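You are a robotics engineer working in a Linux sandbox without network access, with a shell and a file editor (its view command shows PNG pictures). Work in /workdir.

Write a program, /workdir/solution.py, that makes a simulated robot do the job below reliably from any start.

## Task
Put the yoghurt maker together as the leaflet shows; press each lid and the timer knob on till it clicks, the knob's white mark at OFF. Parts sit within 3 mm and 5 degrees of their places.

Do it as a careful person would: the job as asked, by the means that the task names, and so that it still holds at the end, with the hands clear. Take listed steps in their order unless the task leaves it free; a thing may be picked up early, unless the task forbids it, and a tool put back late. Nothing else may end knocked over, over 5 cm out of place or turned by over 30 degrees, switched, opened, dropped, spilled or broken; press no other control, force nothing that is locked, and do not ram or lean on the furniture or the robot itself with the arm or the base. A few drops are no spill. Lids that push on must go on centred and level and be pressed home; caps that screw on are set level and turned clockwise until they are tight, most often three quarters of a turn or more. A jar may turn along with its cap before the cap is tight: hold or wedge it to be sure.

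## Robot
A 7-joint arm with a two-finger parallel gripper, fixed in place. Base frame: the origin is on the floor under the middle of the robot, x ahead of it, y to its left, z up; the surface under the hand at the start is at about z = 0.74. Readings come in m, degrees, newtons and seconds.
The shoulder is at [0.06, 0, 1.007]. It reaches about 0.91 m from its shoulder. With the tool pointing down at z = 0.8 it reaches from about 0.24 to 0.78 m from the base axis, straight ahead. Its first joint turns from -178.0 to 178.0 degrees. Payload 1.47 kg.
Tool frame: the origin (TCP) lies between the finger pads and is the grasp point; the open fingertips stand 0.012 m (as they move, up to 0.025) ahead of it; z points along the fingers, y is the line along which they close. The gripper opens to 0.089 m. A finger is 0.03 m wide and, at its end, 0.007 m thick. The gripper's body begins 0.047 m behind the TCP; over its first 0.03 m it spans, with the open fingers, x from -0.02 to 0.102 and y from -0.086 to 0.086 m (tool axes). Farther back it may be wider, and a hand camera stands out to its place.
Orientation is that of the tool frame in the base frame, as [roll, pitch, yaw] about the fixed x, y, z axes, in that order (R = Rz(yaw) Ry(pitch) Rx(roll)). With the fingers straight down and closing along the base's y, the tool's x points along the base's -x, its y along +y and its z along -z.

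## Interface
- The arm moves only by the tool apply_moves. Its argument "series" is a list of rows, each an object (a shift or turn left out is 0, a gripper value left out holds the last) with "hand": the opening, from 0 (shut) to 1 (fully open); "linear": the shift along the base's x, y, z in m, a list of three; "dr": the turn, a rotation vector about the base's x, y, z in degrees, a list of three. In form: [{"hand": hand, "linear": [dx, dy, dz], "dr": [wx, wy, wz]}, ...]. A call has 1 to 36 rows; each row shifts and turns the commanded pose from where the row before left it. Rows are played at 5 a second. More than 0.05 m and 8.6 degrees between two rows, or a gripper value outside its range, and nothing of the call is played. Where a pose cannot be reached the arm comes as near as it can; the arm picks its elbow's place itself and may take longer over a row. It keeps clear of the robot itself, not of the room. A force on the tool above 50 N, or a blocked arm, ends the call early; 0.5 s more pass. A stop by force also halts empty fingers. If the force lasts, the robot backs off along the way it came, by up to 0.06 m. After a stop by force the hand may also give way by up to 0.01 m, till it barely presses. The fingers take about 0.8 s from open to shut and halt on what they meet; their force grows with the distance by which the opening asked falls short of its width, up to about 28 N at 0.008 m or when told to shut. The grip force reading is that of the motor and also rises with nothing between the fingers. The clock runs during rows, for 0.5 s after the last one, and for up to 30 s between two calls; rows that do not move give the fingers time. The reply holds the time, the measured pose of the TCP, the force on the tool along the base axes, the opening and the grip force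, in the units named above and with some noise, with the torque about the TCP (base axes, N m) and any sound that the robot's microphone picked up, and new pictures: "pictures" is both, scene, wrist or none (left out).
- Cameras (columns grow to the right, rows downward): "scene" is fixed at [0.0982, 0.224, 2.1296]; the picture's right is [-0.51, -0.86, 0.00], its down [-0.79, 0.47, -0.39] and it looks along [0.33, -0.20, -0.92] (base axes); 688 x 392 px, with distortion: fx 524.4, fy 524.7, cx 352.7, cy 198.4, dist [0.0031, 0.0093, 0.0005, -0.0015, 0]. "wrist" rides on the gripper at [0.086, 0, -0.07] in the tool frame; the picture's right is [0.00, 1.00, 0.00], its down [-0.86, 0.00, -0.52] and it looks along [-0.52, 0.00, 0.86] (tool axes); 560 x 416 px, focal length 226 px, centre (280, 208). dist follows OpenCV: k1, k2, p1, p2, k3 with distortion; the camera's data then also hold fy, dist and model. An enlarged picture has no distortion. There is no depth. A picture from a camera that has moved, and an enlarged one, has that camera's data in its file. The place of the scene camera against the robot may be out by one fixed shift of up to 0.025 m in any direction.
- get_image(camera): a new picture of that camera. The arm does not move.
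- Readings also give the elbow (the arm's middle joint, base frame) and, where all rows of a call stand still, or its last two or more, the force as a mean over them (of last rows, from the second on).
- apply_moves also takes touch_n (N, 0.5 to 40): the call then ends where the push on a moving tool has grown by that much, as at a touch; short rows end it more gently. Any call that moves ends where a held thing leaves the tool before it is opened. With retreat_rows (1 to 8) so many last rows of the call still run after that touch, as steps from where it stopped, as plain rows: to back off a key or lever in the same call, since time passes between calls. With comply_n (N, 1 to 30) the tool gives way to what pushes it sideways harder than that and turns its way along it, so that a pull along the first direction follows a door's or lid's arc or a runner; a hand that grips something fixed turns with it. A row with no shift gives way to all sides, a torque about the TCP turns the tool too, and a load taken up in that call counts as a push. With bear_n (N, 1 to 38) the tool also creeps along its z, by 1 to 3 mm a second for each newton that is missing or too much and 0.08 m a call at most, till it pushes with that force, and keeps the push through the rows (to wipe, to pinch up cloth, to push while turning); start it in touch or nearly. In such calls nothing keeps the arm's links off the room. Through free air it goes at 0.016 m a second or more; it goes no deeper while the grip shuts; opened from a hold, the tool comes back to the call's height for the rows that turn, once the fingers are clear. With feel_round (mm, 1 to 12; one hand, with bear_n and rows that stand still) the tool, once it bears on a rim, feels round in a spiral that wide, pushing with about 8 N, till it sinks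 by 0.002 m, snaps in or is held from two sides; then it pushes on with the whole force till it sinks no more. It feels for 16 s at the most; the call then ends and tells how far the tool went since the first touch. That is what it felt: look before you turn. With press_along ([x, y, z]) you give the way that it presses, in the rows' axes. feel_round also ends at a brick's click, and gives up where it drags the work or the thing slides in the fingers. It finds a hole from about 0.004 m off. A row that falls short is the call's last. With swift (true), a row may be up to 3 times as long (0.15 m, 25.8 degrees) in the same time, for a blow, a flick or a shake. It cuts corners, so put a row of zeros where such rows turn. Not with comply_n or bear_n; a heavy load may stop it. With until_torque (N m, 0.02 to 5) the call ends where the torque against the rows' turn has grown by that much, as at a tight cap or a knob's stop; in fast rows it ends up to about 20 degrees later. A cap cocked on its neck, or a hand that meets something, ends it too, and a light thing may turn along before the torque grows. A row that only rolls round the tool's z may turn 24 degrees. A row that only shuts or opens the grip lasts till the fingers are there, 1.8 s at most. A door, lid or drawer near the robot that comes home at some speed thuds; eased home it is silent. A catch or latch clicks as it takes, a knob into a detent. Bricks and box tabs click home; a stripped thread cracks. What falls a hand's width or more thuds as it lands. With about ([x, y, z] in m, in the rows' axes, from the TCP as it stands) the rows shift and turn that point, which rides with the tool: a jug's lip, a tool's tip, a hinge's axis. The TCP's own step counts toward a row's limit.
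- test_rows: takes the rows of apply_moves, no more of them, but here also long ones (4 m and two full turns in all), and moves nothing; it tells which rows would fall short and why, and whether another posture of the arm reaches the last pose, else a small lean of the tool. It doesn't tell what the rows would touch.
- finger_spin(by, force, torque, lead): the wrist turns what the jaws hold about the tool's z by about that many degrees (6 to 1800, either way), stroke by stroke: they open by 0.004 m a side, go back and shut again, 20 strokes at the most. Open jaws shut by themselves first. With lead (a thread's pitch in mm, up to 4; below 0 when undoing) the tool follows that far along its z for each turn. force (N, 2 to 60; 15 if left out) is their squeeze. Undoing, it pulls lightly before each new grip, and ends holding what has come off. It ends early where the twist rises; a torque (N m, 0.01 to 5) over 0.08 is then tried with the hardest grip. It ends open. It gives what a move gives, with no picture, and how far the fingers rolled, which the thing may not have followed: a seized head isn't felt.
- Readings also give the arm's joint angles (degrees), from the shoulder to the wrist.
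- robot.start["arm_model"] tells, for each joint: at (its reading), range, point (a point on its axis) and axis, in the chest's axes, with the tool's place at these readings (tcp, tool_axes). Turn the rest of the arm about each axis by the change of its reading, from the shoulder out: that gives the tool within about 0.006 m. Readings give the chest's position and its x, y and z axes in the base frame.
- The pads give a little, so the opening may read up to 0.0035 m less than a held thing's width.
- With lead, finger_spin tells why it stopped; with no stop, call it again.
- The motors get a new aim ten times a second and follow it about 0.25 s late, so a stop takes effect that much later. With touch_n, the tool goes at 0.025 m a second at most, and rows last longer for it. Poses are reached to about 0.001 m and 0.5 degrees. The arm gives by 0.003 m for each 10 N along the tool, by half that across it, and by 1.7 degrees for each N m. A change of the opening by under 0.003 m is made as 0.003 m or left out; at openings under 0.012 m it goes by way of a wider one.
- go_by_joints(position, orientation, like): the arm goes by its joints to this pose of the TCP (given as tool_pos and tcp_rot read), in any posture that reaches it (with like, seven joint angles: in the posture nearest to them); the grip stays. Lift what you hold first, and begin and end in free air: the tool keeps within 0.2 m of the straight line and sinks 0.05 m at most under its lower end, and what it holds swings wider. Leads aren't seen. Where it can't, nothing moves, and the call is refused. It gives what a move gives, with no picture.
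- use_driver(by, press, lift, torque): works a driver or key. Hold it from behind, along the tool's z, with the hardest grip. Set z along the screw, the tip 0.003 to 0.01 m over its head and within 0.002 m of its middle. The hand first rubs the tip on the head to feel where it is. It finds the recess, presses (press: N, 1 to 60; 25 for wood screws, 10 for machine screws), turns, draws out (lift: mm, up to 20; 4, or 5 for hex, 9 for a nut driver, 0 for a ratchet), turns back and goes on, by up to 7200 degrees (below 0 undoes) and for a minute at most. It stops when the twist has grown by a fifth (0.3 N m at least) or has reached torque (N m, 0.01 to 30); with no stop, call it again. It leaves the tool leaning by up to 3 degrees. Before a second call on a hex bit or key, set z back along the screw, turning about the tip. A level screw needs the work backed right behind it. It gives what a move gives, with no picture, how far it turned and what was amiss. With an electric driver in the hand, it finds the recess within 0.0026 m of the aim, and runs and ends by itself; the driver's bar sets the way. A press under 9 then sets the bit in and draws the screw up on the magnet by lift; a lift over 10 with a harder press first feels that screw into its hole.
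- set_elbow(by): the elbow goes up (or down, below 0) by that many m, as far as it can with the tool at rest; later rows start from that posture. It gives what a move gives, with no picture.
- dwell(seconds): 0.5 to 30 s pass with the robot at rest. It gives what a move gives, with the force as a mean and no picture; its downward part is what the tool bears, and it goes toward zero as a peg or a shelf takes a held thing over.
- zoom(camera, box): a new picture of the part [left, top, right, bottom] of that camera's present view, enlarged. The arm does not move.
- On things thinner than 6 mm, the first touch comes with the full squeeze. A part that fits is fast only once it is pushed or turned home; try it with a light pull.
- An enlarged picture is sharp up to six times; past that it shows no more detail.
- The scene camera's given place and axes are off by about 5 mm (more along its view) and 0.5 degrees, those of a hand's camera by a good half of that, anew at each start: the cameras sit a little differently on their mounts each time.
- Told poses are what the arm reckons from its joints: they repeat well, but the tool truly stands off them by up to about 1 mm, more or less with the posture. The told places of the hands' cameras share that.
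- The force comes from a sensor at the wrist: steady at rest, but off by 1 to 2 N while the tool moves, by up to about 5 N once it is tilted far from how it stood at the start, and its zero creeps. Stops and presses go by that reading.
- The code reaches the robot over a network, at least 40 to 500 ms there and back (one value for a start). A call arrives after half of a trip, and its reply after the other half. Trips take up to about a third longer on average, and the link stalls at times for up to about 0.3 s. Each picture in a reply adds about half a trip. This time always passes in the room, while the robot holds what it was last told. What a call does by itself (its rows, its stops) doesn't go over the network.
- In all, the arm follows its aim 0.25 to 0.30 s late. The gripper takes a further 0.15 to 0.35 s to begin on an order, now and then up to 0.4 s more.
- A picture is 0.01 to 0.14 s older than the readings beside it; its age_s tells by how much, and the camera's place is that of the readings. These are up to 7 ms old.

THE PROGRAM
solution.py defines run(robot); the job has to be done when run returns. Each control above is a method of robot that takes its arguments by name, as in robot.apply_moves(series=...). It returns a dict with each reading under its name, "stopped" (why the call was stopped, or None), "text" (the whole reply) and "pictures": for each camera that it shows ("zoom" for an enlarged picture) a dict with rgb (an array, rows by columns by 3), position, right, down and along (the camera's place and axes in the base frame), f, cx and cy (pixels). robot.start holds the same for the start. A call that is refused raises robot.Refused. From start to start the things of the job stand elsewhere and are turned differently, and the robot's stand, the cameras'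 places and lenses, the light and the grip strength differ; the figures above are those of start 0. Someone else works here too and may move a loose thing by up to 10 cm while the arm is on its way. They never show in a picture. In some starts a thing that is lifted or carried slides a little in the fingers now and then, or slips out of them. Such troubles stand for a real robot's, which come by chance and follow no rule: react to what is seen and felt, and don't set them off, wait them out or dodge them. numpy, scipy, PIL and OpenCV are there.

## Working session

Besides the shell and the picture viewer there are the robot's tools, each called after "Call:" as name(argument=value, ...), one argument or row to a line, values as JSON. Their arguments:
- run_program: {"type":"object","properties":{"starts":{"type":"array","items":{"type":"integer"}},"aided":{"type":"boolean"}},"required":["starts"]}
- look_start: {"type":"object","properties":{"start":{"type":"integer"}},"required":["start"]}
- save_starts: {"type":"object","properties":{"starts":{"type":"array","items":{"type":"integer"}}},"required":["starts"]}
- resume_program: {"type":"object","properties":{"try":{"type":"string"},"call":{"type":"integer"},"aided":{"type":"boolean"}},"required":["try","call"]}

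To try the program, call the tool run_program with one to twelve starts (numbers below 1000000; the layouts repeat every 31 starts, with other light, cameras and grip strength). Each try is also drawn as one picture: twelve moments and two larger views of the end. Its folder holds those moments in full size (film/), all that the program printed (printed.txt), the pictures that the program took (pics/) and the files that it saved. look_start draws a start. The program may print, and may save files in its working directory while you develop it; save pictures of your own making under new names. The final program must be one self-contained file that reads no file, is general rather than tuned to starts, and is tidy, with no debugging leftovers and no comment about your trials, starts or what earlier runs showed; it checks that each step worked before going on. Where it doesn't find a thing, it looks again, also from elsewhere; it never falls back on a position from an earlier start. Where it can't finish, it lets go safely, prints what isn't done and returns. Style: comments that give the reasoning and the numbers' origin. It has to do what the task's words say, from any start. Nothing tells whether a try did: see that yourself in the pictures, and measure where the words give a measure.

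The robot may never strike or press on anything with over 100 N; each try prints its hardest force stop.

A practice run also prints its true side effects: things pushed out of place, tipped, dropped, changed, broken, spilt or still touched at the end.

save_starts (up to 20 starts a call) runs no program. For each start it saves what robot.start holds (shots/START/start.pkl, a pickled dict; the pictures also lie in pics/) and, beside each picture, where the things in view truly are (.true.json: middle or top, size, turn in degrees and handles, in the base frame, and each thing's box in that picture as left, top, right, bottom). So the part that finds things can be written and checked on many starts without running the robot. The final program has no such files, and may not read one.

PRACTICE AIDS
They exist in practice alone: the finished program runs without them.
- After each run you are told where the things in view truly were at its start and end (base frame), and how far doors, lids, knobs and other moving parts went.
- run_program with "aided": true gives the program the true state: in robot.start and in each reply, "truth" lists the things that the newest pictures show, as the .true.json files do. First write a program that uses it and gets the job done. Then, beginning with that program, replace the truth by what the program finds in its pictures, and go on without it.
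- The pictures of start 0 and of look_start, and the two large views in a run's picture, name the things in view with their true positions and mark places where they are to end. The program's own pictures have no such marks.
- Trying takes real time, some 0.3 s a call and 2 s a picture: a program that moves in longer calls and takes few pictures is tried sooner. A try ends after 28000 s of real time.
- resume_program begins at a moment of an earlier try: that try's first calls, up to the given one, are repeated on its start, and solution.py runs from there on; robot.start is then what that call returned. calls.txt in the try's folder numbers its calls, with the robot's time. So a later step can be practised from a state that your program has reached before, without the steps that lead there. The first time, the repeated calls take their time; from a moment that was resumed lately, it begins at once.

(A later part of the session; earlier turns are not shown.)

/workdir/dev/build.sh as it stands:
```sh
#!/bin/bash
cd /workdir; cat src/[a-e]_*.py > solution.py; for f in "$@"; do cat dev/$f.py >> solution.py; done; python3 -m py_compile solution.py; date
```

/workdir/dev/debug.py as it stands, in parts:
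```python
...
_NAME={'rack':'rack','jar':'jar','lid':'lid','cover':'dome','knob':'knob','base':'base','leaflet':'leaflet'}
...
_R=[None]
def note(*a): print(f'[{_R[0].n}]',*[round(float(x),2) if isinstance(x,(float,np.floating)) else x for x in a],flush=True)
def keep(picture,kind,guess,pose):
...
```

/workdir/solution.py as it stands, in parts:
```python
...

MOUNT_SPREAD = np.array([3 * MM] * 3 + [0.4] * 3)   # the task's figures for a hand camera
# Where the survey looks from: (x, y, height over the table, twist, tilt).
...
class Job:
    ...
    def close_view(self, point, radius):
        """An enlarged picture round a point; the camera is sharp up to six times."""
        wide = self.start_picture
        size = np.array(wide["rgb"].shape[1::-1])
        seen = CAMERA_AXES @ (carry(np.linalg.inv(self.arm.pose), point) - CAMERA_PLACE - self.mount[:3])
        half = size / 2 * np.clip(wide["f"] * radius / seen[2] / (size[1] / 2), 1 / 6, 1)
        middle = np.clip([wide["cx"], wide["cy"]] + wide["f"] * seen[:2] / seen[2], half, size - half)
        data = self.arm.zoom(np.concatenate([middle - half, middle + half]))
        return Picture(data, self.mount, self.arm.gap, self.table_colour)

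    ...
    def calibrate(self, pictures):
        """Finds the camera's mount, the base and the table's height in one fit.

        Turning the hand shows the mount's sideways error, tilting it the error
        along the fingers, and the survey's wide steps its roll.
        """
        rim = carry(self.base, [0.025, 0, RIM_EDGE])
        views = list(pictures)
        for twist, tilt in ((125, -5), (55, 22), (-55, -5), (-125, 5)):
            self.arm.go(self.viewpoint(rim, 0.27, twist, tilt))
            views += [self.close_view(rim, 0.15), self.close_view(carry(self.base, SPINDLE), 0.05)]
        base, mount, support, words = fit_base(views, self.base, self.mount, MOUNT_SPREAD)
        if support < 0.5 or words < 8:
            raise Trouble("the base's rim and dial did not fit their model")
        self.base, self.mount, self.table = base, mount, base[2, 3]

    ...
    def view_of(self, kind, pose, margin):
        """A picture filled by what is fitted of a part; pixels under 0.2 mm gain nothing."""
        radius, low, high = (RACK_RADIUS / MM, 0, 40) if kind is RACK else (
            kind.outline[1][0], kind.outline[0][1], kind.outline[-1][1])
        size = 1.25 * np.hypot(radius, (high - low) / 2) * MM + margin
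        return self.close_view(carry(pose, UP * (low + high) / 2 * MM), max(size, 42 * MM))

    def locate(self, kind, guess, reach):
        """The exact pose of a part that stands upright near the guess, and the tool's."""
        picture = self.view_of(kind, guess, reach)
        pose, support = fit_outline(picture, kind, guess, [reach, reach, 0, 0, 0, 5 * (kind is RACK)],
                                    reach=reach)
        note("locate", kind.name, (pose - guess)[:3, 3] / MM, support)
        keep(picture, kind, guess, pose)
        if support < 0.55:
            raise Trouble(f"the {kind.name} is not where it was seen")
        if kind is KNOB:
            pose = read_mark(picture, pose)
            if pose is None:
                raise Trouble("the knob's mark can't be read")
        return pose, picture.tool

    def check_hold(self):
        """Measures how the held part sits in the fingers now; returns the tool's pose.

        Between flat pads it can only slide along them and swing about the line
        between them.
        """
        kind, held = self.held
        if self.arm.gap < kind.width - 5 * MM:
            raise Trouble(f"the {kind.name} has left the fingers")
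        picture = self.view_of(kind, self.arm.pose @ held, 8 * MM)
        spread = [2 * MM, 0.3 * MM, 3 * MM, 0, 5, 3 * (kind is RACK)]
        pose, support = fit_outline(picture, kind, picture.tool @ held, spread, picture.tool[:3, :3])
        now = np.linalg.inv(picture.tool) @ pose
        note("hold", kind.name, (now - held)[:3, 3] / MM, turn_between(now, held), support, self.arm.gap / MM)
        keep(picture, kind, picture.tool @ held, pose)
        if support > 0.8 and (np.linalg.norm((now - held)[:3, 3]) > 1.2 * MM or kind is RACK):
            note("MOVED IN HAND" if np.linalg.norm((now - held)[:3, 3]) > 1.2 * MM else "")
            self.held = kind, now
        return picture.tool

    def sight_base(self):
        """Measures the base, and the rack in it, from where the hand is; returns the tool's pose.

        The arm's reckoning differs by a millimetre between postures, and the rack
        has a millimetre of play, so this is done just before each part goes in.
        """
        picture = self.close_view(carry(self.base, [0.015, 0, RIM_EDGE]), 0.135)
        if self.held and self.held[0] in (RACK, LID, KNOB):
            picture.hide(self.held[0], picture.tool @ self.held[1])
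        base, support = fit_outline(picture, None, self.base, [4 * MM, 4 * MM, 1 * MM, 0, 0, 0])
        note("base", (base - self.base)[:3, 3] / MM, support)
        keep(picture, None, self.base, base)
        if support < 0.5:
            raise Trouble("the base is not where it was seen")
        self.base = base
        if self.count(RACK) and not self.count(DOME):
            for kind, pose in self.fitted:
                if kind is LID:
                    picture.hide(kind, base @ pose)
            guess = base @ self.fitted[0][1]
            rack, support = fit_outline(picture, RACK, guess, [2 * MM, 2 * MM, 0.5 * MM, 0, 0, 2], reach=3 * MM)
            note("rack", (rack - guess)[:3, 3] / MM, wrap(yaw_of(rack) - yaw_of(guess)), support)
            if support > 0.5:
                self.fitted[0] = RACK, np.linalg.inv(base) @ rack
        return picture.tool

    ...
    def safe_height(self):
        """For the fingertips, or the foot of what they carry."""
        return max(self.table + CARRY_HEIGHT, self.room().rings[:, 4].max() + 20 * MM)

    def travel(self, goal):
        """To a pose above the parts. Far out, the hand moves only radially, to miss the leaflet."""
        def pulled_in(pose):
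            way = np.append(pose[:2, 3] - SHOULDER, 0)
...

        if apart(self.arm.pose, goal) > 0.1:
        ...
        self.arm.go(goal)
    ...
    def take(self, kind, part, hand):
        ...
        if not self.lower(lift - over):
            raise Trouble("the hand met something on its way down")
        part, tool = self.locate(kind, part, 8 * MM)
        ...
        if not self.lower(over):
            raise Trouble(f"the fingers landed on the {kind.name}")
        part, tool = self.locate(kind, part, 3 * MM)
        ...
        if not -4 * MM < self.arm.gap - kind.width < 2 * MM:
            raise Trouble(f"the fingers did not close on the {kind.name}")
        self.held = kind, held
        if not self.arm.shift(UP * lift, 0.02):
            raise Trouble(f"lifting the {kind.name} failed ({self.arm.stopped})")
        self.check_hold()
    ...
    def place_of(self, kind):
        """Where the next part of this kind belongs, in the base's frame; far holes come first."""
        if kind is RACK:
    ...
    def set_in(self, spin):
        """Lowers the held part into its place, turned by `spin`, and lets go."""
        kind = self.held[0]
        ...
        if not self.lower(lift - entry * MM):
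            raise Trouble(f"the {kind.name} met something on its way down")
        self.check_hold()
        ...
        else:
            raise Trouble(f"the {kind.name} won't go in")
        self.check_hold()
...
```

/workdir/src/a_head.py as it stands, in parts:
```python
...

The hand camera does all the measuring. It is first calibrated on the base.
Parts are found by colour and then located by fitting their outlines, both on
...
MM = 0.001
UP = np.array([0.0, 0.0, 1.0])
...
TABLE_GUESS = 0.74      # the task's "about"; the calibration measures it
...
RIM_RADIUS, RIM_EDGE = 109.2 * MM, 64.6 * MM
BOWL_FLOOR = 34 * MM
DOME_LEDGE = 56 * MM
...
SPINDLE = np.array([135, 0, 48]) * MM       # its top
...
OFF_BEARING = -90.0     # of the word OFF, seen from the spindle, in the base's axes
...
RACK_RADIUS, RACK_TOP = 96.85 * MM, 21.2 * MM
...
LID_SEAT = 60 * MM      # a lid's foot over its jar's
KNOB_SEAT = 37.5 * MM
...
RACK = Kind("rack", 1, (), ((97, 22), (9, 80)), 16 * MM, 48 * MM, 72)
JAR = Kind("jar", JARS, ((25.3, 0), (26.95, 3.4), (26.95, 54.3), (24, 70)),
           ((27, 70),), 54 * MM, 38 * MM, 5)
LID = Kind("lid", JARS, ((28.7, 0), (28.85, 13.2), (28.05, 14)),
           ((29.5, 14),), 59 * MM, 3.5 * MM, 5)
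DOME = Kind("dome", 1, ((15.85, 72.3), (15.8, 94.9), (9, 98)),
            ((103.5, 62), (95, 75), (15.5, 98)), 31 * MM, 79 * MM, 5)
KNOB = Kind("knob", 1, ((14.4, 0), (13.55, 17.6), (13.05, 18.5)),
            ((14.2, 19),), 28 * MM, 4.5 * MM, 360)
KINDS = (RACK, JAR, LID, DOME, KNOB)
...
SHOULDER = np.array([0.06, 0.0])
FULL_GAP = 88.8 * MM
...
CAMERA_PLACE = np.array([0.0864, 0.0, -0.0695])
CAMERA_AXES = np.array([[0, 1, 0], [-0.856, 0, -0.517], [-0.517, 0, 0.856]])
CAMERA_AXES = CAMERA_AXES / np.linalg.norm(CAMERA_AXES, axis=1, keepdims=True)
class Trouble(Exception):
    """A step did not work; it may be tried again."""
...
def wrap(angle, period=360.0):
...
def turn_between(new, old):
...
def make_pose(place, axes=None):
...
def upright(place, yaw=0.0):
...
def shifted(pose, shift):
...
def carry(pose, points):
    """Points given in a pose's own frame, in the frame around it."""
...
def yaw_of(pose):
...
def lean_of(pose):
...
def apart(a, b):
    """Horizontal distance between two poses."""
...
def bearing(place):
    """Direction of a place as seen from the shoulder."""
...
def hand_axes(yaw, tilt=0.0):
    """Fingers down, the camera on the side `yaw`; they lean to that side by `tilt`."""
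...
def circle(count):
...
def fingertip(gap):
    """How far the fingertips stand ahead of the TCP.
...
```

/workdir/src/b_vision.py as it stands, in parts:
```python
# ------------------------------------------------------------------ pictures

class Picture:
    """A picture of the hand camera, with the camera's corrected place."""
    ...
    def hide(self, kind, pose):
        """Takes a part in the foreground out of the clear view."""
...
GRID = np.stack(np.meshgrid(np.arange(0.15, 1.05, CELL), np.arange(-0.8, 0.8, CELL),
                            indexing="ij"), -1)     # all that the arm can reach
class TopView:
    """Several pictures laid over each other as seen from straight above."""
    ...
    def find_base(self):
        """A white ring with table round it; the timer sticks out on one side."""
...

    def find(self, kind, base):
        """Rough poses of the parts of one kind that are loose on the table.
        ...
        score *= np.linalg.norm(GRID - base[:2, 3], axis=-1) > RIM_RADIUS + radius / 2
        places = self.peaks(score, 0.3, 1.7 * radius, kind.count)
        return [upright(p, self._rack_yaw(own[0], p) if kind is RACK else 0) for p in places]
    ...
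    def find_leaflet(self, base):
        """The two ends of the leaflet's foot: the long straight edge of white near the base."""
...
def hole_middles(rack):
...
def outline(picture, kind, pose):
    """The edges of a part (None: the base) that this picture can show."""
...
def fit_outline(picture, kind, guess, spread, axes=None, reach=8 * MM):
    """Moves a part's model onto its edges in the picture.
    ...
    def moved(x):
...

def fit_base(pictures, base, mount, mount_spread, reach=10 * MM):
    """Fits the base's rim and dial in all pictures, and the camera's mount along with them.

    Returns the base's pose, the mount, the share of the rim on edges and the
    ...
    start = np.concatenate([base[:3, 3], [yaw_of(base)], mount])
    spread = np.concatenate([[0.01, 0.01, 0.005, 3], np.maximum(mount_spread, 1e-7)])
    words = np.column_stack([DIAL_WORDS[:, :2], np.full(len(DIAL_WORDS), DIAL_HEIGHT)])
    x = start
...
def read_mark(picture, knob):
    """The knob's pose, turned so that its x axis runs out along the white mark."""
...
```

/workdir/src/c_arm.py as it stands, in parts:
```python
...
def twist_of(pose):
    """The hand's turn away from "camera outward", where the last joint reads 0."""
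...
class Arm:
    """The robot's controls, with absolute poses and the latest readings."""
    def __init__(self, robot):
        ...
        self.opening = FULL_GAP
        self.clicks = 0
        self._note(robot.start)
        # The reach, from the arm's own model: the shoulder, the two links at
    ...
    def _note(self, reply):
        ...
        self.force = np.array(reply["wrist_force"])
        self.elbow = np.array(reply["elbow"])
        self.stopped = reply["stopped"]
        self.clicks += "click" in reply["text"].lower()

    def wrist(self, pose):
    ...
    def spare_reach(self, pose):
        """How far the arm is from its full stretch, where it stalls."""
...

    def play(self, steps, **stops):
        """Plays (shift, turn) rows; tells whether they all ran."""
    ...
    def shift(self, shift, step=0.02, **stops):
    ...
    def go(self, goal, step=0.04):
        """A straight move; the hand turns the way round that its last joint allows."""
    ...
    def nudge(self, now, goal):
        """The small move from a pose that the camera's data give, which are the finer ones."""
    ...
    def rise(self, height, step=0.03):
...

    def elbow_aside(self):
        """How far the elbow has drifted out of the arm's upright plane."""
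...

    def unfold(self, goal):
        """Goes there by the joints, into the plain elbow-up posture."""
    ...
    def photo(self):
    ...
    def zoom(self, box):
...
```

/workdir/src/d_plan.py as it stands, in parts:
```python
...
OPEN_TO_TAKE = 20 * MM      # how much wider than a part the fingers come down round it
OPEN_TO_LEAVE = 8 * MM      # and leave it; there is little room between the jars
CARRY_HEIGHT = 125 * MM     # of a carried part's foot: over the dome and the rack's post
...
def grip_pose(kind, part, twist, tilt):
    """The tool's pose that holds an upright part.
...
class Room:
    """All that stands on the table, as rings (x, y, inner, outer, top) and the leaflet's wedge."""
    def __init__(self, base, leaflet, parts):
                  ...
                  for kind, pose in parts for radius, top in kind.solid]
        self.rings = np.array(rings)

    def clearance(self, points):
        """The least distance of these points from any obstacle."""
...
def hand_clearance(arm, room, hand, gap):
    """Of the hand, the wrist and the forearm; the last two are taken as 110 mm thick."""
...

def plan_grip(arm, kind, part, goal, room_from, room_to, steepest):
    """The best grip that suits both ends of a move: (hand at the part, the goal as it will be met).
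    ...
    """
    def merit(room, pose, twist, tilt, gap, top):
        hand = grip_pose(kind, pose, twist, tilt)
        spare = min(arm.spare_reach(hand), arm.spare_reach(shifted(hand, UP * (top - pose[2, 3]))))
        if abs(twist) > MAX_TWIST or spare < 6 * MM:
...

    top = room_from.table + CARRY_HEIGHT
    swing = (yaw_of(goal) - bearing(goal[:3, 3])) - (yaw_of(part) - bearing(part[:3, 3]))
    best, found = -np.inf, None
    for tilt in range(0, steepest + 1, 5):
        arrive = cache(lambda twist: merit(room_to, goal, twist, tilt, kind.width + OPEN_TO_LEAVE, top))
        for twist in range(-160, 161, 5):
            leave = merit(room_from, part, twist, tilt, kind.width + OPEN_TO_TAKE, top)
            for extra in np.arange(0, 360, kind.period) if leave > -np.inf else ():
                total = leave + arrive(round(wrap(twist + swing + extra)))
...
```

View /workdir/v/a.png

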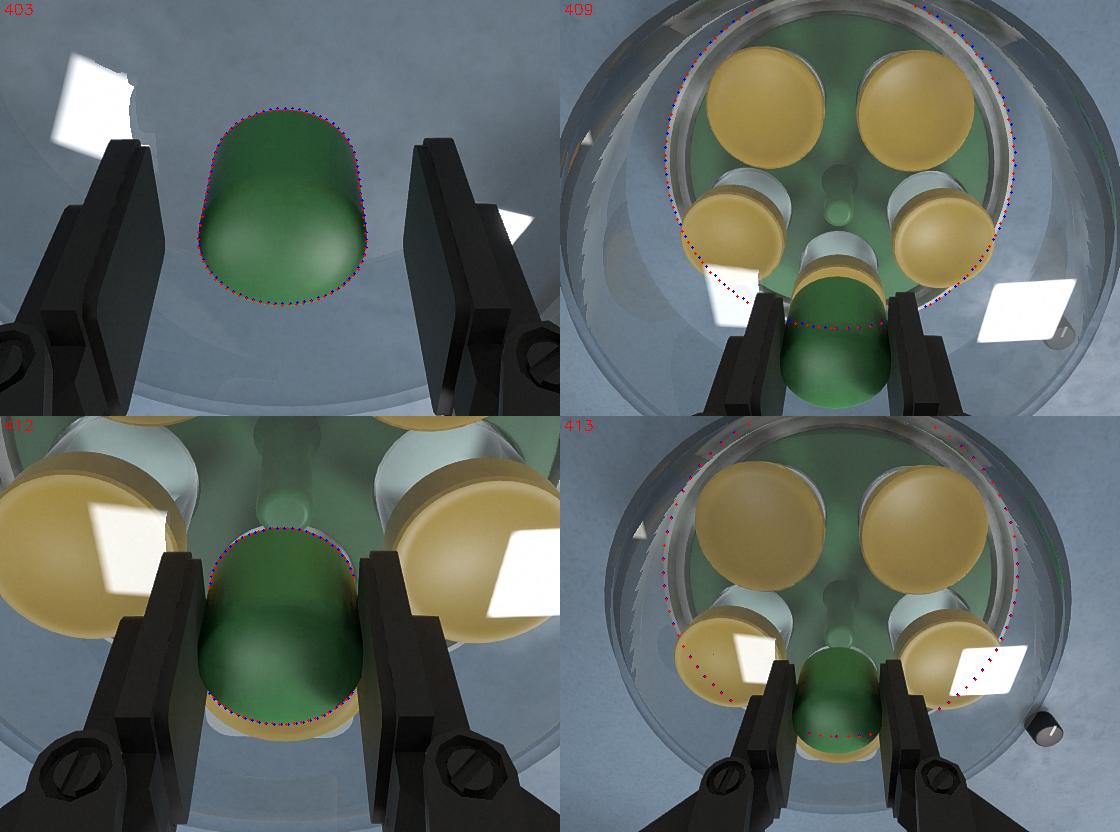

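```bash
cd /workdir
python3 - <<'E'
p='src/c_arm.py'; s=open(p).read()
s=s.replace('''        self.clicks = 0
''','''        self.clicks = 0         # how many snaps and clicks have been heard
''')
s=s.replace('''        self.clicks += "click" in reply["text"].lower()
''','''        self.clicks += any(sound in str(reply.get("heard")) for sound in ("snap", "click"))
''')
s=s.replace('''        self.elbow = np.array(reply["elbow"])
''','')
a=s.index('    def elbow_aside'); b=s.index('    def unfold')
s=s[:a]+s[b:]
s=s.replace('''    def play(self''','''    def within_reach(self, pose):
        """The pose, drawn in toward the shoulder as far as need be."""
        while self.spare_reach(pose) < 15 * MM:
            pose = shifted(pose, (self.shoulder - pose[:3, 3]) * [0.01, 0.01, 0])
        return pose

    def play(self''')
open(p,'w').write(s)

p='src/b_vision.py'; s=open(p).read()
s=s.replace('def find(self, kind, base):','def find(self, kind, count, base):').replace('1.7 * radius, kind.count)','1.7 * radius, count)')
s=s.replace('''def fit_base(pictures, base, mount, mount_spread, reach=10 * MM):
    """Fits the base's rim and dial in all pictures, and the camera's mount along with them.
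''','''def fit_base(pictures, base, mount, spread, reach=10 * MM):
    """Fits the base's rim and dial in all pictures, and the camera's mount along with them.

    `spread`: how far off the base's x, y, z and yaw and the mount's six values may be.''')
s=s.replace('''    spread = np.concatenate([[0.01, 0.01, 0.005, 3], np.maximum(mount_spread, 1e-7)])
''','''    spread = np.maximum(spread, 1e-7)
''')
open(p,'w').write(s)
E
cat > src/e_job.py <<'E'
# ------------------------------------------------------------------ the job

# The base as the survey finds it, then the task's figures for a hand camera's mount.
CALIBRATION_SPREAD = [10 * MM, 10 * MM, 5 * MM, 3] + [3 * MM] * 3 + [0.4] * 3
# Where the survey looks from: (x, y, height over the table, twist, tilt).
SURVEYS = ([(0.47, -0.32, 0.38, 0, 22), (0.50, 0.0, 0.38, 0, 22), (0.47, 0.32, 0.38, 0, 22)],
           [(0.50, -0.42, 0.33, -70, 10), (0.40, -0.15, 0.36, 0, 12), (0.62, 0.0, 0.33, 0, 20),
            (0.40, 0.15, 0.36, 0, 12), (0.50, 0.42, 0.33, 70, 10)])
# Per part, in mm over its seat: where it pauses for the last look (clear of what
# it could catch on), and how far short of the seat a touch still means "in".
ENTRY = {RACK: (25, 8), JAR: (32, 10), LID: (18, 4), DOME: (20, 4), KNOB: (20, 4)}
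# Lids and jars have no room for a steep hand; the knob goes on beside the dome.
STEEPEST = {RACK: 60, JAR: 20, LID: 20, DOME: 60, KNOB: 0}
PRESS_LIMIT = 46.0      # push fits take up to 45 N; the robot stops at 50


class Job:
    def __init__(self, robot):
        self.arm = Arm(robot)
        self.lens = robot.start["pictures"]["wrist"]
        self.mount = np.zeros(6)
        self.table = TABLE_GUESS
        self.table_colour = None
        self.base = None
        self.leaflet = None
        self.top_view = None
        self.loose = []         # (kind, pose) of what stands on the table
        self.fitted = []        # (kind, pose in the base's frame) of what is in place
        self.holding = None     # the kind of part in the fingers,
        self.held = None        # its pose in the tool's frame,
        self.seen_held = None   # and that pose as the last free fit gave it
        self.undone = []

    # -------------------------------------------------------------- looking

    def wide_view(self):
        return Picture(self.arm.photo(), self.mount, self.arm.gap, self.table_colour)

    def close_view(self, point, radius):
        """An enlarged picture round a point; the camera is sharp up to six times."""
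        size, focal = np.array(self.lens["rgb"].shape[1::-1]), self.lens["f"]
        seen = CAMERA_AXES @ (carry(np.linalg.inv(self.arm.pose), point) - CAMERA_PLACE - self.mount[:3])
        half = size / 2 * np.clip(focal * radius / seen[2] / (size[1] / 2), 1 / 6, 1)
        middle = np.clip([self.lens["cx"], self.lens["cy"]] + focal * seen[:2] / seen[2], half, size - half)
        data = self.arm.zoom(np.concatenate([middle - half, middle + half]))
        return Picture(data, self.mount, self.arm.gap, self.table_colour)

    def view_of(self, kind, pose, margin):
        """A picture filled by what is fitted of a part; pixels under 0.2 mm gain nothing."""
        radius, low, high = (RACK_RADIUS / MM, 0, 40) if kind is RACK else (
            kind.outline[1][0], kind.outline[0][1], kind.outline[-1][1])
        size = 1.25 * np.hypot(radius, (high - low) / 2) * MM + margin
        return self.close_view(carry(pose, UP * (low + high) / 2 * MM), max(size, 42 * MM))

    def calibrate(self, base, pictures):
        """Finds the camera's mount, the base and the table's height in one fit.

        Turning the hand shows the mount's sideways error, tilting it the error
        along the fingers, and the survey's wide steps its roll.
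        """
        rim, views = carry(base, [0.025, 0, RIM_EDGE]), list(pictures)
        ray = CAMERA_AXES[2] - 0.25 * CAMERA_AXES[1]    # through the clear upper part of the picture
        for twist, tilt in ((125, -5), (55, 22), (-55, -5), (-125, 5)):
            axes = hand_axes(bearing(rim) + twist, tilt)
            self.arm.go(self.arm.within_reach(make_pose(rim - axes @ (CAMERA_PLACE + 0.27 * ray), axes)))
            views += [self.close_view(rim, 0.15), self.close_view(carry(base, SPINDLE), 0.05)]
        base, mount, support, words = fit_base(views, base, self.mount, CALIBRATION_SPREAD)
        note("calibrate", base[:3, 3] / MM, yaw_of(base), mount[:3] / MM, mount[3:], support, words)
        if support < 0.5 or words < 8:
            raise Trouble("the base's rim and dial did not fit their model")
        self.base, self.mount, self.table = base, mount, base[2, 3]

    def survey(self, attempt):
        """Looks over the whole table; every other attempt does so from other places."""
        poses = [make_pose([x, y, self.table + height], hand_axes(bearing(np.array([x, y])) + twist, tilt))
                 for x, y, height, twist, tilt in SURVEYS[attempt % len(SURVEYS)]]
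        if self.arm.pose[1, 3] > 0:
            poses.reverse()
        self.arm.rise(self.table + 0.34)
        self.arm.unfold(poses[0])
        self.arm.opening = FULL_GAP
        pictures = []
        for pose in poses:
            self.arm.go(pose)
            pictures.append(self.wide_view())
        if self.base is None:
            self.table_colour = np.median([p.table_colour for p in pictures], axis=0)
        base = TopView(pictures, self.table).find_base()
        if base is None and self.base is None:
            raise Trouble("the base was not found")
        if base is not None and (self.base is None or np.abs(carry(base, [-SPINDLE, SPINDLE])
                                                             - carry(self.base, [-SPINDLE, SPINDLE])).max() > 12 * MM):
            self.calibrate(base, pictures)
        self.top_view = TopView(pictures, self.table)
        self.leaflet = self.top_view.find_leaflet(self.base)
        self.loose = [(kind, pose) for kind in KINDS
                      for pose in self.top_view.find(kind, kind.count - self.count(kind), self.base)]
        note("survey", [k.name for k, _ in self.loose], self.leaflet.ravel() if self.leaflet is not None else None)

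    def locate(self, kind, guess, reach):
        """The exact pose of a part that stands upright near the guess, and the picture of it."""
        picture = self.view_of(kind, guess, reach)
        pose, support = fit_outline(picture, kind, guess, [reach, reach, 0, 0, 0, 5 * (kind is RACK)],
                                    reach=reach)
        note("locate", kind.name, (pose - guess)[:3, 3] / MM, support)
        keep(picture, kind, guess, pose)
        if support < 0.55:
            raise Trouble(f"the {kind.name} is not where it was seen")
        if kind is KNOB:
            pose = read_mark(picture, pose)
            if pose is None:
                raise Trouble("the knob's mark can't be read")
        return pose, picture

    def fit_held(self, picture):
        """Between flat pads a part can only slide along them and swing about the line between them."""
        spread = [2 * MM, 0.3 * MM, 3 * MM, 0, 5, 3 * (self.holding is RACK)]
        pose, support = fit_outline(picture, self.holding, picture.tool @ self.seen_held,
                                    spread, picture.tool[:3, :3])
        keep(picture, self.holding, picture.tool @ self.seen_held, pose)
        return np.linalg.inv(picture.tool) @ pose, support

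    def check_hold(self):
        """Follows the held part if it has moved in the fingers; returns the tool's pose."""
        kind = self.holding
        if self.arm.gap < kind.width - 5 * MM:
            raise Trouble(f"the {kind.name} has left the fingers")
        picture = self.view_of(kind, self.arm.pose @ self.held, 8 * MM)
        seen, support = self.fit_held(picture)
        note("hold", kind.name, (seen - self.seen_held)[:3, 3] / MM, turn_between(seen, self.seen_held), support, self.arm.gap / MM)
        audit(kind, picture.tool, self.held)
        if support > 0.85 and np.linalg.norm((seen - self.seen_held)[:3, 3]) > (3 if kind is DOME else 1) * MM:
            note("MOVED IN HAND")
            self.held, self.seen_held = seen @ np.linalg.inv(self.seen_held) @ self.held, seen
        return picture.tool

    def sight_base(self):
        """Measures the base, and the rack in it, from where the hand is; returns the tool's pose.

        The arm's reckoning differs by a millimetre between postures, and the rack
        has as much play, so this is done just before each part goes in.
        """
        picture = self.close_view(carry(self.base, [0.015, 0, RIM_EDGE]), 0.135)
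        if self.holding in (RACK, LID):
            picture.hide(self.holding, picture.tool @ self.held)
        for kind, pose in self.fitted:
            if kind is LID:
                picture.hide(kind, self.base @ pose)
        base, support = fit_outline(picture, None, self.base, [4 * MM, 4 * MM, 1 * MM, 0, 0, 0])
        note("base", (base - self.base)[:3, 3] / MM, support)
        keep(picture, None, self.base, base)
        if support < 0.5:
            raise Trouble("the base is not where it was seen")
        self.base = base
        if self.holding in (JAR, LID):
            guess = base @ self.fitted[0][1]
            rack, support = fit_outline(picture, RACK, guess, [2 * MM, 2 * MM, 0.5 * MM, 0, 0, 2], reach=3 * MM)
            note("rack", (rack - guess)[:3, 3] / MM, wrap(yaw_of(rack) - yaw_of(guess)), support)
            if support < 0.5:
                raise Trouble("the rack is not where it was set")
            self.fitted[0] = RACK, np.linalg.inv(base) @ rack
        return picture.tool

    def sight_dial(self):
        """The same for the knob, from the words printed round the spindle."""
        picture = self.close_view(carry(self.base, SPINDLE), 0.05)
        if self.holding:
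            picture.hide(self.holding, picture.tool @ self.held)
        base, _, _, words = fit_base([picture], self.base, self.mount,
                                     [4 * MM, 4 * MM, 0.3 * MM, 1] + [0] * 6, 6 * MM)
        note("dial", (carry(base, SPINDLE) - carry(self.base, SPINDLE)) / MM, yaw_of(base) - yaw_of(self.base), words)
        if words < 2:
            raise Trouble("the dial is not where it was seen")
        self.base = base
        return picture.tool

    # -------------------------------------------------------------- moving

    def count(self, kind):
        return sum(other is kind for other, _ in self.fitted)

    def room(self, *without):
        parts = self.loose + [(kind, self.base @ pose) for kind, pose in self.fitted]
        return Room(self.base, self.leaflet,
                    [(kind, pose) for kind, pose in parts if not any(pose is other for other in without)])

    def safe_height(self):
        """For the fingertips, or the foot of what they carry."""
        return self.room().safe_height

    def travel(self, goal):
        """To a pose above the parts. Far out, the hand moves only radially, to miss the leaflet."""
        def pulled_in(pose):
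            way = np.append(pose[:2, 3] - SHOULDER, 0)
            return shifted(pose, way * min(0, 0.62 / np.linalg.norm(way) - 1))

        if apart(self.arm.pose, goal) > 0.1:
            for far in (self.arm.pose, goal):
                if apart(far, pulled_in(far)) > 0.08:
                    self.arm.go(pulled_in(far))
        self.arm.go(goal)

    def lower(self, distance, step=5 * MM, force=5):
        """Straight down till a touch; tells whether the way was free. The noise is 1 to 2 N."""
        return self.arm.shift(-UP * distance, step, touch_n=force)

    def look_down_on(self, kind, part):
        for tilt in range(0, 61, 5):
            hover = shifted(grip_pose(kind, part, 0, tilt), UP * (self.safe_height() - self.table))
            if self.arm.spare_reach(hover) > 12 * MM:
                break
        self.arm.opening = FULL_GAP
        self.travel(self.arm.within_reach(hover))
        return self.locate(kind, part, 15 * MM)[0]

    # -------------------------------------------------------------- handling

    def take(self, kind, part, hand):
        """Picks a part up, looking again on the way down in case it has been moved."""
        grip = np.linalg.inv(part) @ hand
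        lift = self.safe_height() - part[2, 3]
        over = kind.height - kind.tips + 12 * MM
        self.arm.opening = kind.width + OPEN_TO_TAKE
        self.travel(shifted(hand, UP * lift))
        if not self.lower(lift - over):
            raise Trouble("the hand met something on its way down")
        pose, picture = self.locate(kind, part, 8 * MM)
        self.arm.nudge(picture.tool, shifted(pose @ grip, UP * over))
        if not self.lower(over):
            raise Trouble(f"the fingers landed on the {kind.name}")
        pose, picture = self.locate(kind, pose, 3 * MM)
        self.arm.grip(kind.width - 10 * MM)     # the full force comes at 8 mm
        if not -4 * MM < self.arm.gap - kind.width < 2 * MM:
            raise Trouble(f"the fingers did not close on the {kind.name}")
        pose, picture = self.locate(kind, pose, 3 * MM)
        self.holding = kind
        self.held = self.seen_held = np.linalg.inv(picture.tool) @ pose
        note("held", (self.held - np.linalg.inv(grip))[:3, 3] / MM)
        self.seen_held = self.fit_held(picture)[0]
        self.loose = [(k, p) for k, p in self.loose if p is not part]
        if not self.arm.shift(UP * lift, 0.02):
            raise Trouble(f"lifting the {kind.name} failed ({self.arm.stopped})")
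        self.check_hold()

    def hand_for(self, goal, height=0.0):
        return shifted(goal @ np.linalg.inv(self.held), UP * height)

    def foot_height(self):
        return (self.arm.pose @ self.held)[2, 3]

    def land(self, goal):
        """Lowers the held part till it touches; returns how far above the goal that was.

        The last stretch is slow, because a hard landing springs the arm outward.
        """
        if self.foot_height() - goal[2, 3] < 4 * MM or self.lower(self.foot_height() - goal[2, 3] - 3 * MM, 2 * MM, 4):
            self.lower(8 * MM, 0.7 * MM, 3)
        return self.foot_height() - goal[2, 3]

    def let_go(self):
        self.arm.grip(self.holding.width + OPEN_TO_LEAVE)
        self.holding = None

    def set_down(self, goal):
        """Stands the held part on the table."""
        kind, lift = self.holding, self.safe_height() - goal[2, 3]
        self.travel(self.hand_for(goal, lift))
        self.arm.nudge(self.check_hold(), self.hand_for(goal, lift))
        if not self.lower(lift - 25 * MM) or self.land(goal) > 10 * MM:
            raise Trouble(f"something lies where the {kind.name} was to stand")
        self.let_go()
        self.loose.append((kind, goal))
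        self.arm.shift(UP * lift, 0.02)

    def place_of(self, kind):
        """Where the next part of this kind belongs, in the base's frame; far holes come first."""
        if kind is RACK:
            return upright(UP * BOWL_FLOOR)
        if kind is DOME:
            return upright(UP * DOME_LEDGE)
        if kind is KNOB:
            return upright([SPINDLE[0], 0, KNOB_SEAT], OFF_BEARING)
        hole = hole_middles(self.fitted[0][1])[(2, 3, 1, 4, 0)[self.count(kind)]]
        return upright(hole + UP * LID_SEAT * (kind is LID))

    def set_in(self, spin):
        """Lowers the held part into its place, turned by `spin`, and lets go."""
        kind = self.holding
        entry, tolerance = np.array(ENTRY[kind]) * MM
        sight = self.sight_dial if kind is KNOB else self.sight_base

        def goal():
            return self.base @ self.place_of(kind) @ spin

        lift = self.safe_height() - goal()[2, 3]
        self.travel(self.hand_for(goal(), lift))
        tool = self.check_hold()
        self.arm.nudge(tool if kind is RACK else sight(), self.hand_for(goal(), lift))   # a rack hides the rim
        if not self.lower(lift - entry):
            raise Trouble(f"the {kind.name} met something on its way down")
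        tool = self.check_hold()
        self.arm.nudge(tool if kind is DOME else sight(), self.hand_for(goal(), entry))  # so does a low dome
        middle = self.arm.pose[:3, 3]
        # The fits have about 1 mm of play; if it catches on the edge, try round about.
        for offset in np.vstack([np.zeros(3), 1.3 * MM * circle(4), 2.6 * MM * circle(7)]):
            if offset.any():
                self.arm.shift(UP * 4 * MM)
                self.arm.shift((middle + offset - self.arm.pose[:3, 3]) * [1, 1, 0])
            short = self.land(goal())
            note("touch", offset / MM, (self.arm.pose @ self.held - goal())[:3, 3] / MM, self.arm.force)
            if short < tolerance:
                break
        else:
            raise Trouble(f"the {kind.name} won't go in")
        self.check_hold()
        self.let_go()
        pose = goal()
        self.fitted.append((kind, self.place_of(kind)))
        if kind in (LID, KNOB) and not self.press_home(kind, pose):
            self.undone.append(f"a {kind.name} is on but has not clicked")
        self.arm.rise(self.safe_height() + 30 * MM, 0.02)

    def press_home(self, kind, pose):
        """Presses with the shut fingertips, since a held part slides in the fingers before it clicks."""
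        top, yaw = carry(pose, UP * kind.height), yaw_of(self.arm.pose)
        for tilt in range(0, 21, 5):
            axes = hand_axes(yaw, tilt)
            hand = make_pose(top - axes @ [-13 * MM * (tilt > 0), 0, fingertip(0)], axes)
            if self.arm.spare_reach(shifted(hand, UP * 15 * MM)) > 6 * MM:
                break
        self.arm.shift(UP * (kind.height + 15 * MM), 0.015)
        self.arm.grip(0.0)
        self.arm.go(shifted(hand, UP * 15 * MM))
        self.lower(20 * MM, 2 * MM)
        note("tips", tilt, (self.arm.pose - hand)[:3, 3] / MM)
        clicks, pushed = self.arm.clicks, np.zeros(3)
        while self.arm.clicks == clicks and self.arm.force[2] < PRESS_LIMIT and pushed[2] > -0.04:
            # The arm bends outward under load and would drag the work along, so
            # each step also yields to the sideways force.
            step = self.arm.force * [0.3 * MM, 0.3 * MM, 0] - UP * 2 * MM
            if not self.arm.shift(step, 1.2 * MM):
                break
            pushed += step
            note("press", (self.arm.pose - hand)[:3, 3] / MM, self.arm.force, self.arm.clicks - clicks)
        self.arm.shift(-pushed, 4 * MM)
        return self.arm.clicks > clicks

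    # -------------------------------------------------------------- the steps

    def free_spots(self, kind, near, room):
        """Bare places on the table that an upright hand reaches, the roomiest and nearest first."""
        cells, margin = GRID[::7, ::7].reshape(-1, 2), self.top_view.margin[::7, ::7].ravel()
        distance = np.linalg.norm(cells - SHOULDER, axis=1)
        spots = [np.append(cell, self.table)
                 for cell in cells[(distance > 0.3) & (distance < 0.6) & (margin > kind.radius + 0.06)]]
        spots.sort(key=lambda spot: 0.05 * np.linalg.norm(spot - near[:3, 3])
                   - min(room.clearance(spot[None]) - kind.radius, 0.09))
        return spots[:40:8]

    def move_aside(self, kind, part, room):
        """Stands a part where an upright hand can take it; tells whether a grip for that exists."""
        for spot in self.free_spots(kind, part, self.room()):
            # The knob is also turned to how it will sit, which the wrist can then always manage.
            goal = upright(spot, yaw_of(self.base) + OFF_BEARING)
            plan = plan_grip(self.arm, kind, part, goal, room, 65, 72 if kind is KNOB else 5)
            if plan:
                note("ASIDE", kind.name, part[:2, 3], spot[:2], lean_of(plan[0]), twist_of(plan[0]))
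                self.take(kind, part, plan[0])
                self.set_down(plan[1])
                return True
        return False

    def fit_one(self, kind):
        """Fits the nearest loose part of this kind, or makes that possible."""
        parts = [pose for other, pose in self.loose if other is kind]
        if not parts:
            raise Trouble(f"no {kind.name} was found on the table")
        part = min(parts, key=lambda pose: np.linalg.norm(pose[:2, 3] - SHOULDER))
        part[:] = self.look_down_on(kind, part)
        goal = self.base @ self.place_of(kind)
        plan = plan_grip(self.arm, kind, part, goal, self.room(part), STEEPEST[kind], kind.period)
        if plan:
            note("PLAN", kind.name, part[:2, 3], lean_of(plan[0]), twist_of(plan[0]))
            self.take(kind, part, plan[0])
            self.set_in(np.linalg.inv(goal) @ plan[1])
        elif not self.move_aside(kind, part, self.room(part)):
            neighbours = [(k, p) for k, p in self.loose if p is not part]
            for other, pose in sorted(neighbours, key=lambda n: apart(n[1], part) - n[0].radius)[:3]:
                pose[:] = self.look_down_on(other, pose)
                if self.move_aside(other, pose, self.room(pose)):
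                    return
            raise Trouble(f"the hand can't get at the {kind.name}")

    def free_hand(self):
        """Backs away upward, and stands whatever is still held on the table."""
        if self.holding and self.arm.gap < self.holding.width - 5 * MM:
            self.holding = None
        if not self.holding:
            self.arm.grip(max(self.arm.opening, self.arm.gap + OPEN_TO_LEAVE))
            self.arm.rise(self.safe_height() + 30 * MM, 0.02)
            return
        self.arm.shift(UP * max(0, self.safe_height() - self.foot_height()), 0.02)
        self.check_hold()
        room, yaw = self.room(), yaw_of(np.linalg.inv(self.held))
        goals = [upright(spot, bearing(spot) + twist - yaw)
                 for spot in self.free_spots(self.holding, self.arm.pose, room) for twist in (0, -60, 60)]
        self.set_down(max(goals, key=lambda goal: min(
            hand_clearance(self.arm, room, self.hand_for(goal), FULL_GAP), 20 * MM)))

    def assemble(self):
        for kind in KINDS:
            failures, fresh = 0, False
            while self.count(kind) < kind.count:
                try:
                    if not fresh:
                        if failures and self.base is not None:
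                            self.free_hand()
                        self.survey(failures // 2)
                        fresh = True
                    self.fit_one(kind)
                except Trouble as why:
                    print("TROUBLE", why)
                    failures, fresh = failures + 1, False
                    if failures > 5:
                        return
        self.arm.rise(1.0)
        self.wide_view()


E
python3 - <<'E'
p='/workdir/src/d_plan.py'; s=open(p).read()
s=s.replace('def plan_grip(arm, kind, part, goal, room_from, room_to, steepest):','def plan_grip(arm, kind, part, goal, room, steepest, period):')
s=s.replace('def merit(room, pose, twist, tilt, gap, top):','def merit(pose, twist, tilt, gap):')
s=s.replace('UP * (top - pose[2, 3])','UP * (room.safe_height - pose[2, 3])').replace('    top = room_from.table + CARRY_HEIGHT\n','')
s=s.replace('merit(room_to, goal, twist, tilt, kind.width + OPEN_TO_LEAVE, top)','merit(goal, twist, tilt, kind.width + OPEN_TO_LEAVE)').replace('merit(room_from, part, twist, tilt, kind.width + OPEN_TO_TAKE, top)','merit(part, twist, tilt, kind.width + OPEN_TO_TAKE)').replace('360, kind.period)','360, period)')
s=s.replace('''        self.rings = np.array(rings)
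''','''        self.rings = np.array(rings)
        self.safe_height = max(self.table + CARRY_HEIGHT, self.rings[:, 4].max() + 15 * MM)
''')
open(p,'w').write(s)
E
cat >> dev/debug.py <<'E'
def audit(kind,tool,held):
    T=[t for t in (_R[0].truth or []) if _NAME.get(t['name'].split()[-1])==kind.name]
    if not T: return
    mid=carry(tool@held,UP*kind.height/2); t=min(T,key=lambda t:np.linalg.norm(mid-t['centre']))
    d=(np.array(t['centre'])-mid)*1000
    note('  truth' if np.linalg.norm(d)<2 and not t['tilt'] else '  TRUTH OFF',d@tool[:3,:3],t['tilt'])
E
dev/build.sh debug x_run
```

```text
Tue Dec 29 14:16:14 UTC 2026
```

Call:
run_program(
  starts=[0,1,2,9],
  aided=true,
)

```text
start 0: the program ran to its end; ended at 309 s after 181 calls; force stops 0; side effects: none; picture: runs/010_start0/film.png
truly, at the start (base frame, m): yoghurt maker base middle [0.603, 0.02, 0.773], turned -90.0 degrees; green jar rack middle [0.7, -0.222, 0.78], turned 177.0 degrees; glass yoghurt jar middle [0.359, -0.06, 0.775], turned 26.0 degrees; glass yoghurt jar middle [0.532, -0.21, 0.775], turned -66.0 degrees; glass yoghurt jar middle [0.505, -0.305, 0.775], turned 130.0 degrees; glass yoghurt jar middle [0.509, -0.405, 0.775], turned 99.0 degrees; glass yoghurt jar middle [0.666, -0.487, 0.775], turned 176.0 degrees; clear dome cover middle [0.701, 0.264, 0.789], turned -89.0 degrees; yellow jar lid middle [0.374, 0.125, 0.747], turned 45.0 degrees; yellow jar lid middle [0.504, 0.21, 0.747], turned 30.0 degrees; yellow jar lid middle [0.495, 0.345, 0.747], turned 16.0 degrees; yellow jar lid middle [0.534, 0.434, 0.747], turned -77.0 degrees; yellow jar lid middle [0.663, 0.434, 0.747], turned 20.0 degrees; black timer knob middle [0.456, -0.168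, 0.749], turned -146.0 degrees
truly, at the end (base frame, m): yoghurt maker base middle [0.603, 0.02, 0.773], turned -90.0 degrees; green jar rack middle [0.631, 0.02, 0.814], turned -162.0 degrees; glass yoghurt jar middle [0.682, -0.017, 0.809], turned 1.0 degrees; glass yoghurt jar middle [0.607, -0.164, 0.767], turned -58.0 degrees; glass yoghurt jar middle [0.682, 0.057, 0.809], turned -140.0 degrees; glass yoghurt jar middle [0.509, -0.405, 0.775], turned 99.0 degrees; glass yoghurt jar middle [0.666, -0.487, 0.775], turned 176.0 degrees; clear dome cover middle [0.701, 0.264, 0.789], turned -89.0 degrees; yellow jar lid middle [0.374, 0.125, 0.747], turned 45.0 degrees; yellow jar lid middle [0.504, 0.21, 0.747], turned 30.0 degrees; yellow jar lid middle [0.495, 0.345, 0.747], turned 16.0 degrees; yellow jar lid middle [0.534, 0.434, 0.747], turned -77.0 degrees; yellow jar lid middle [0.663, 0.434, 0.747], turned 20.0 degrees; black timer knob middle [0.456, -0.168, 0.749], turned -146.0 degrees; leaflet middle [0.929, 0.02, 0.873], turned -90.0 degrees

start 1: the program ran to its end; ended at 971 s after 568 calls; force stops 0; side effects: none; picture: runs/010_start1/film.png
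truly, at the start (base frame, m): yoghurt maker base middle [0.632, -0.058, 0.773], turned -77.0 degrees; green jar rack middle [0.804, -0.412, 0.78], turned 161.0 degrees; glass yoghurt jar middle [0.409, -0.022, 0.775], turned 104.0 degrees; glass yoghurt jar middle [0.572, -0.275, 0.775], turned -84.0 degrees; glass yoghurt jar middle [0.366, -0.405, 0.775], turned -51.0 degrees; glass yoghurt jar middle [0.536, -0.521, 0.775], turned -107.0 degrees; glass yoghurt jar middle [0.463, -0.3, 0.775], turned -175.0 degrees; clear dome cover middle [0.635, 0.224, 0.789], turned -92.0 degrees; yellow jar lid middle [0.381, 0.07, 0.747], turned 174.0 degrees; yellow jar lid middle [0.4, 0.179, 0.747], turned 81.0 degrees; yellow jar lid middle [0.409, 0.32, 0.747], turned -96.0 degrees; yellow jar lid middle [0.581, 0.386, 0.747], turned 176.0 degrees; yellow jar lid middle [0.693, 0.383, 0.747], turned -97.0 degrees; black timer knob middle [0.426, -0.156, 0.749], turned 167.0 degrees
truly, at the end (base frame, m): yoghurt maker base middle [0.632, -0.058, 0.773], turned -77.0 degrees; green jar rack middle [0.659, -0.053, 0.814], turned -149.0 degrees; glass yoghurt jar middle [0.717, -0.078, 0.809], turned 83.0 degrees; glass yoghurt jar middle [0.627, 0.002, 0.809], turned -101.0 degrees; glass yoghurt jar middle [0.653, -0.116, 0.809], turned 70.0 degrees; glass yoghurt jar middle [0.598, -0.066, 0.809], turned -55.0 degrees; glass yoghurt jar middle [0.701, -0.006, 0.809], turned -77.0 degrees; clear dome cover middle [0.659, -0.053, 0.847], turned -119.0 degrees; yellow jar lid middle [0.717, -0.078, 0.84], turned 143.0 degrees; yellow jar lid middle [0.701, -0.006, 0.84], turned 3.0 degrees; yellow jar lid middle [0.653, -0.116, 0.84], turned -147.0 degrees; yellow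 jar lid middle [0.627, 0.002, 0.84], turned 79.0 degrees; yellow jar lid middle [0.598, -0.066, 0.84], turned 156.0 degrees; black timer knob middle [0.527, -0.082, 0.786], turned -78.0 degrees; leaflet middle [0.929, -0.03, 0.873], turned -90.0 degrees

start 2: the program ran to its end; ended at 925 s after 593 calls; force stops 0; side effects: none; picture: runs/010_start2/film.png
truly, at the start (base frame, m): yoghurt maker base middle [0.601, 0.03, 0.773], turned -92.0 degrees; green jar rack middle [0.691, -0.236, 0.78], turned -75.0 degrees; glass yoghurt jar middle [0.465, -0.179, 0.775], turned 149.0 degrees; glass yoghurt jar middle [0.351, -0.304, 0.775], turned 144.0 degrees; glass yoghurt jar middle [0.361, -0.399, 0.775], turned -124.0 degrees; glass yoghurt jar middle [0.52, -0.335, 0.775], turned -126.0 degrees; glass yoghurt jar middle [0.688, -0.484, 0.775], turned -88.0 degrees; clear dome cover middle [0.678, 0.321, 0.789], turned 0.0 degrees; yellow jar lid middle [0.355, 0.09, 0.747], turned 124.0 degrees; yellow jar lid middle [0.417, 0.224, 0.747], turned 121.0 degrees; yellow jar lid middle [0.366, 0.367, 0.747], turned -32.0 degrees; yellow jar lid middle [0.505, 0.367, 0.747], turned -27.0 degrees; yellow jar lid middle [0.758, 0.495, 0.747], turned -109.0 degrees; black timer knob middle [0.407, -0.028, 0.749], turned -157.0 degrees
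truly, at the end (base frame, m): yoghurt maker base middle [0.601, 0.03, 0.773], turned -92.0 degrees; green jar rack middle [0.629, 0.03, 0.814], turned -20.0 degrees; glass yoghurt jar middle [0.682, 0.065, 0.809], turned -143.0 degrees; glass yoghurt jar middle [0.679, -0.009, 0.809], turned 151.0 degrees; glass yoghurt jar middle [0.608, -0.03, 0.809], turned -16.0 degrees; glass yoghurt jar middle [0.612, 0.09, 0.809], turned -157.0 degrees; glass yoghurt jar middle [0.566, 0.032, 0.809], turned -56.0 degrees; clear dome cover middle [0.63, 0.03, 0.847], turned -24.0 degrees; yellow jar lid middle [0.679, -0.009, 0.84], turned 106.0 degrees; yellow jar lid middle [0.682, 0.065, 0.84], turned 129.0 degrees; yellow jar lid middle [0.608, -0.03, 0.84], turned -99.0 degrees; yellow jar lid middle [0.612, 0.09, 0.84], turned -144.0 degrees; yellow jar lid middle [0.566, 0.032, 0.84], turned -61.0 degrees; black timer knob middle [0.494, 0.034, 0.786], turned -94.0 degrees

start 9: the program ran to its end; ended at 1086 s after 639 calls; force stops 0; side effects: none; picture: runs/010_start9/film.png
truly, at the start (base frame, m): yoghurt maker base middle [0.656, 0.028, 0.773], turned -87.0 degrees; green jar rack middle [0.664, -0.229, 0.78], turned -84.0 degrees; glass yoghurt jar middle [0.395, -0.31, 0.775], turned -40.0 degrees; glass yoghurt jar middle [0.364, -0.111, 0.775], turned -29.0 degrees; glass yoghurt jar middle [0.504, -0.355, 0.775], turned -4.0 degrees; glass yoghurt jar middle [0.557, -0.485, 0.775], turned -128.0 degrees; glass yoghurt jar middle [0.86, -0.312, 0.775], turned 6.0 degrees; clear dome cover middle [0.69, 0.264, 0.789], turned -90.0 degrees; yellow jar lid middle [0.456, 0.126, 0.747], turned 95.0 degrees; yellow jar lid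 middle [0.519, 0.258, 0.747], turned 21.0 degrees; yellow jar lid middle [0.438, 0.387, 0.747], turned 110.0 degrees; yellow jar lid middle [0.563, 0.426, 0.747], turned 137.0 degrees; yellow jar lid middle [0.685, 0.446, 0.747], turned 132.0 degrees; black timer knob middle [0.437, -0.044, 0.749], turned -80.0 degrees
truly, at the end (base frame, m): yoghurt maker base middle [0.656, 0.028, 0.773], turned -87.0 degrees; green jar rack middle [0.684, 0.029, 0.814], turned -88.0 degrees; glass yoghurt jar middle [0.734, 0.068, 0.809], turned 52.0 degrees; glass yoghurt jar middle [0.737, -0.007, 0.809], turned -39.0 degrees; glass yoghurt jar middle [0.667, -0.032, 0.809], turned 94.0 degrees; glass yoghurt jar middle [0.662, 0.088, 0.809], turned -140.0 degrees; glass yoghurt jar middle [0.621, 0.025, 0.809], turned 28.0 degrees; clear dome cover middle [0.684, 0.028, 0.847], turned -115.0 degrees; yellow jar lid middle [0.737, -0.007, 0.84], turned 77.0 degrees; yellow jar lid middle [0.734, 0.068, 0.84], turned -172.0 degrees; yellow jar lid middle [0.667, -0.032, 0.84], turned 43.0 degrees; yellow jar lid middle [0.662, 0.088, 0.84], turned 110.0 degrees; yellow jar lid middle [0.621, 0.025, 0.84], turned 136.0 degrees; black timer knob middle [0.298, -0.352, 0.749], turned -91.0 degrees
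```

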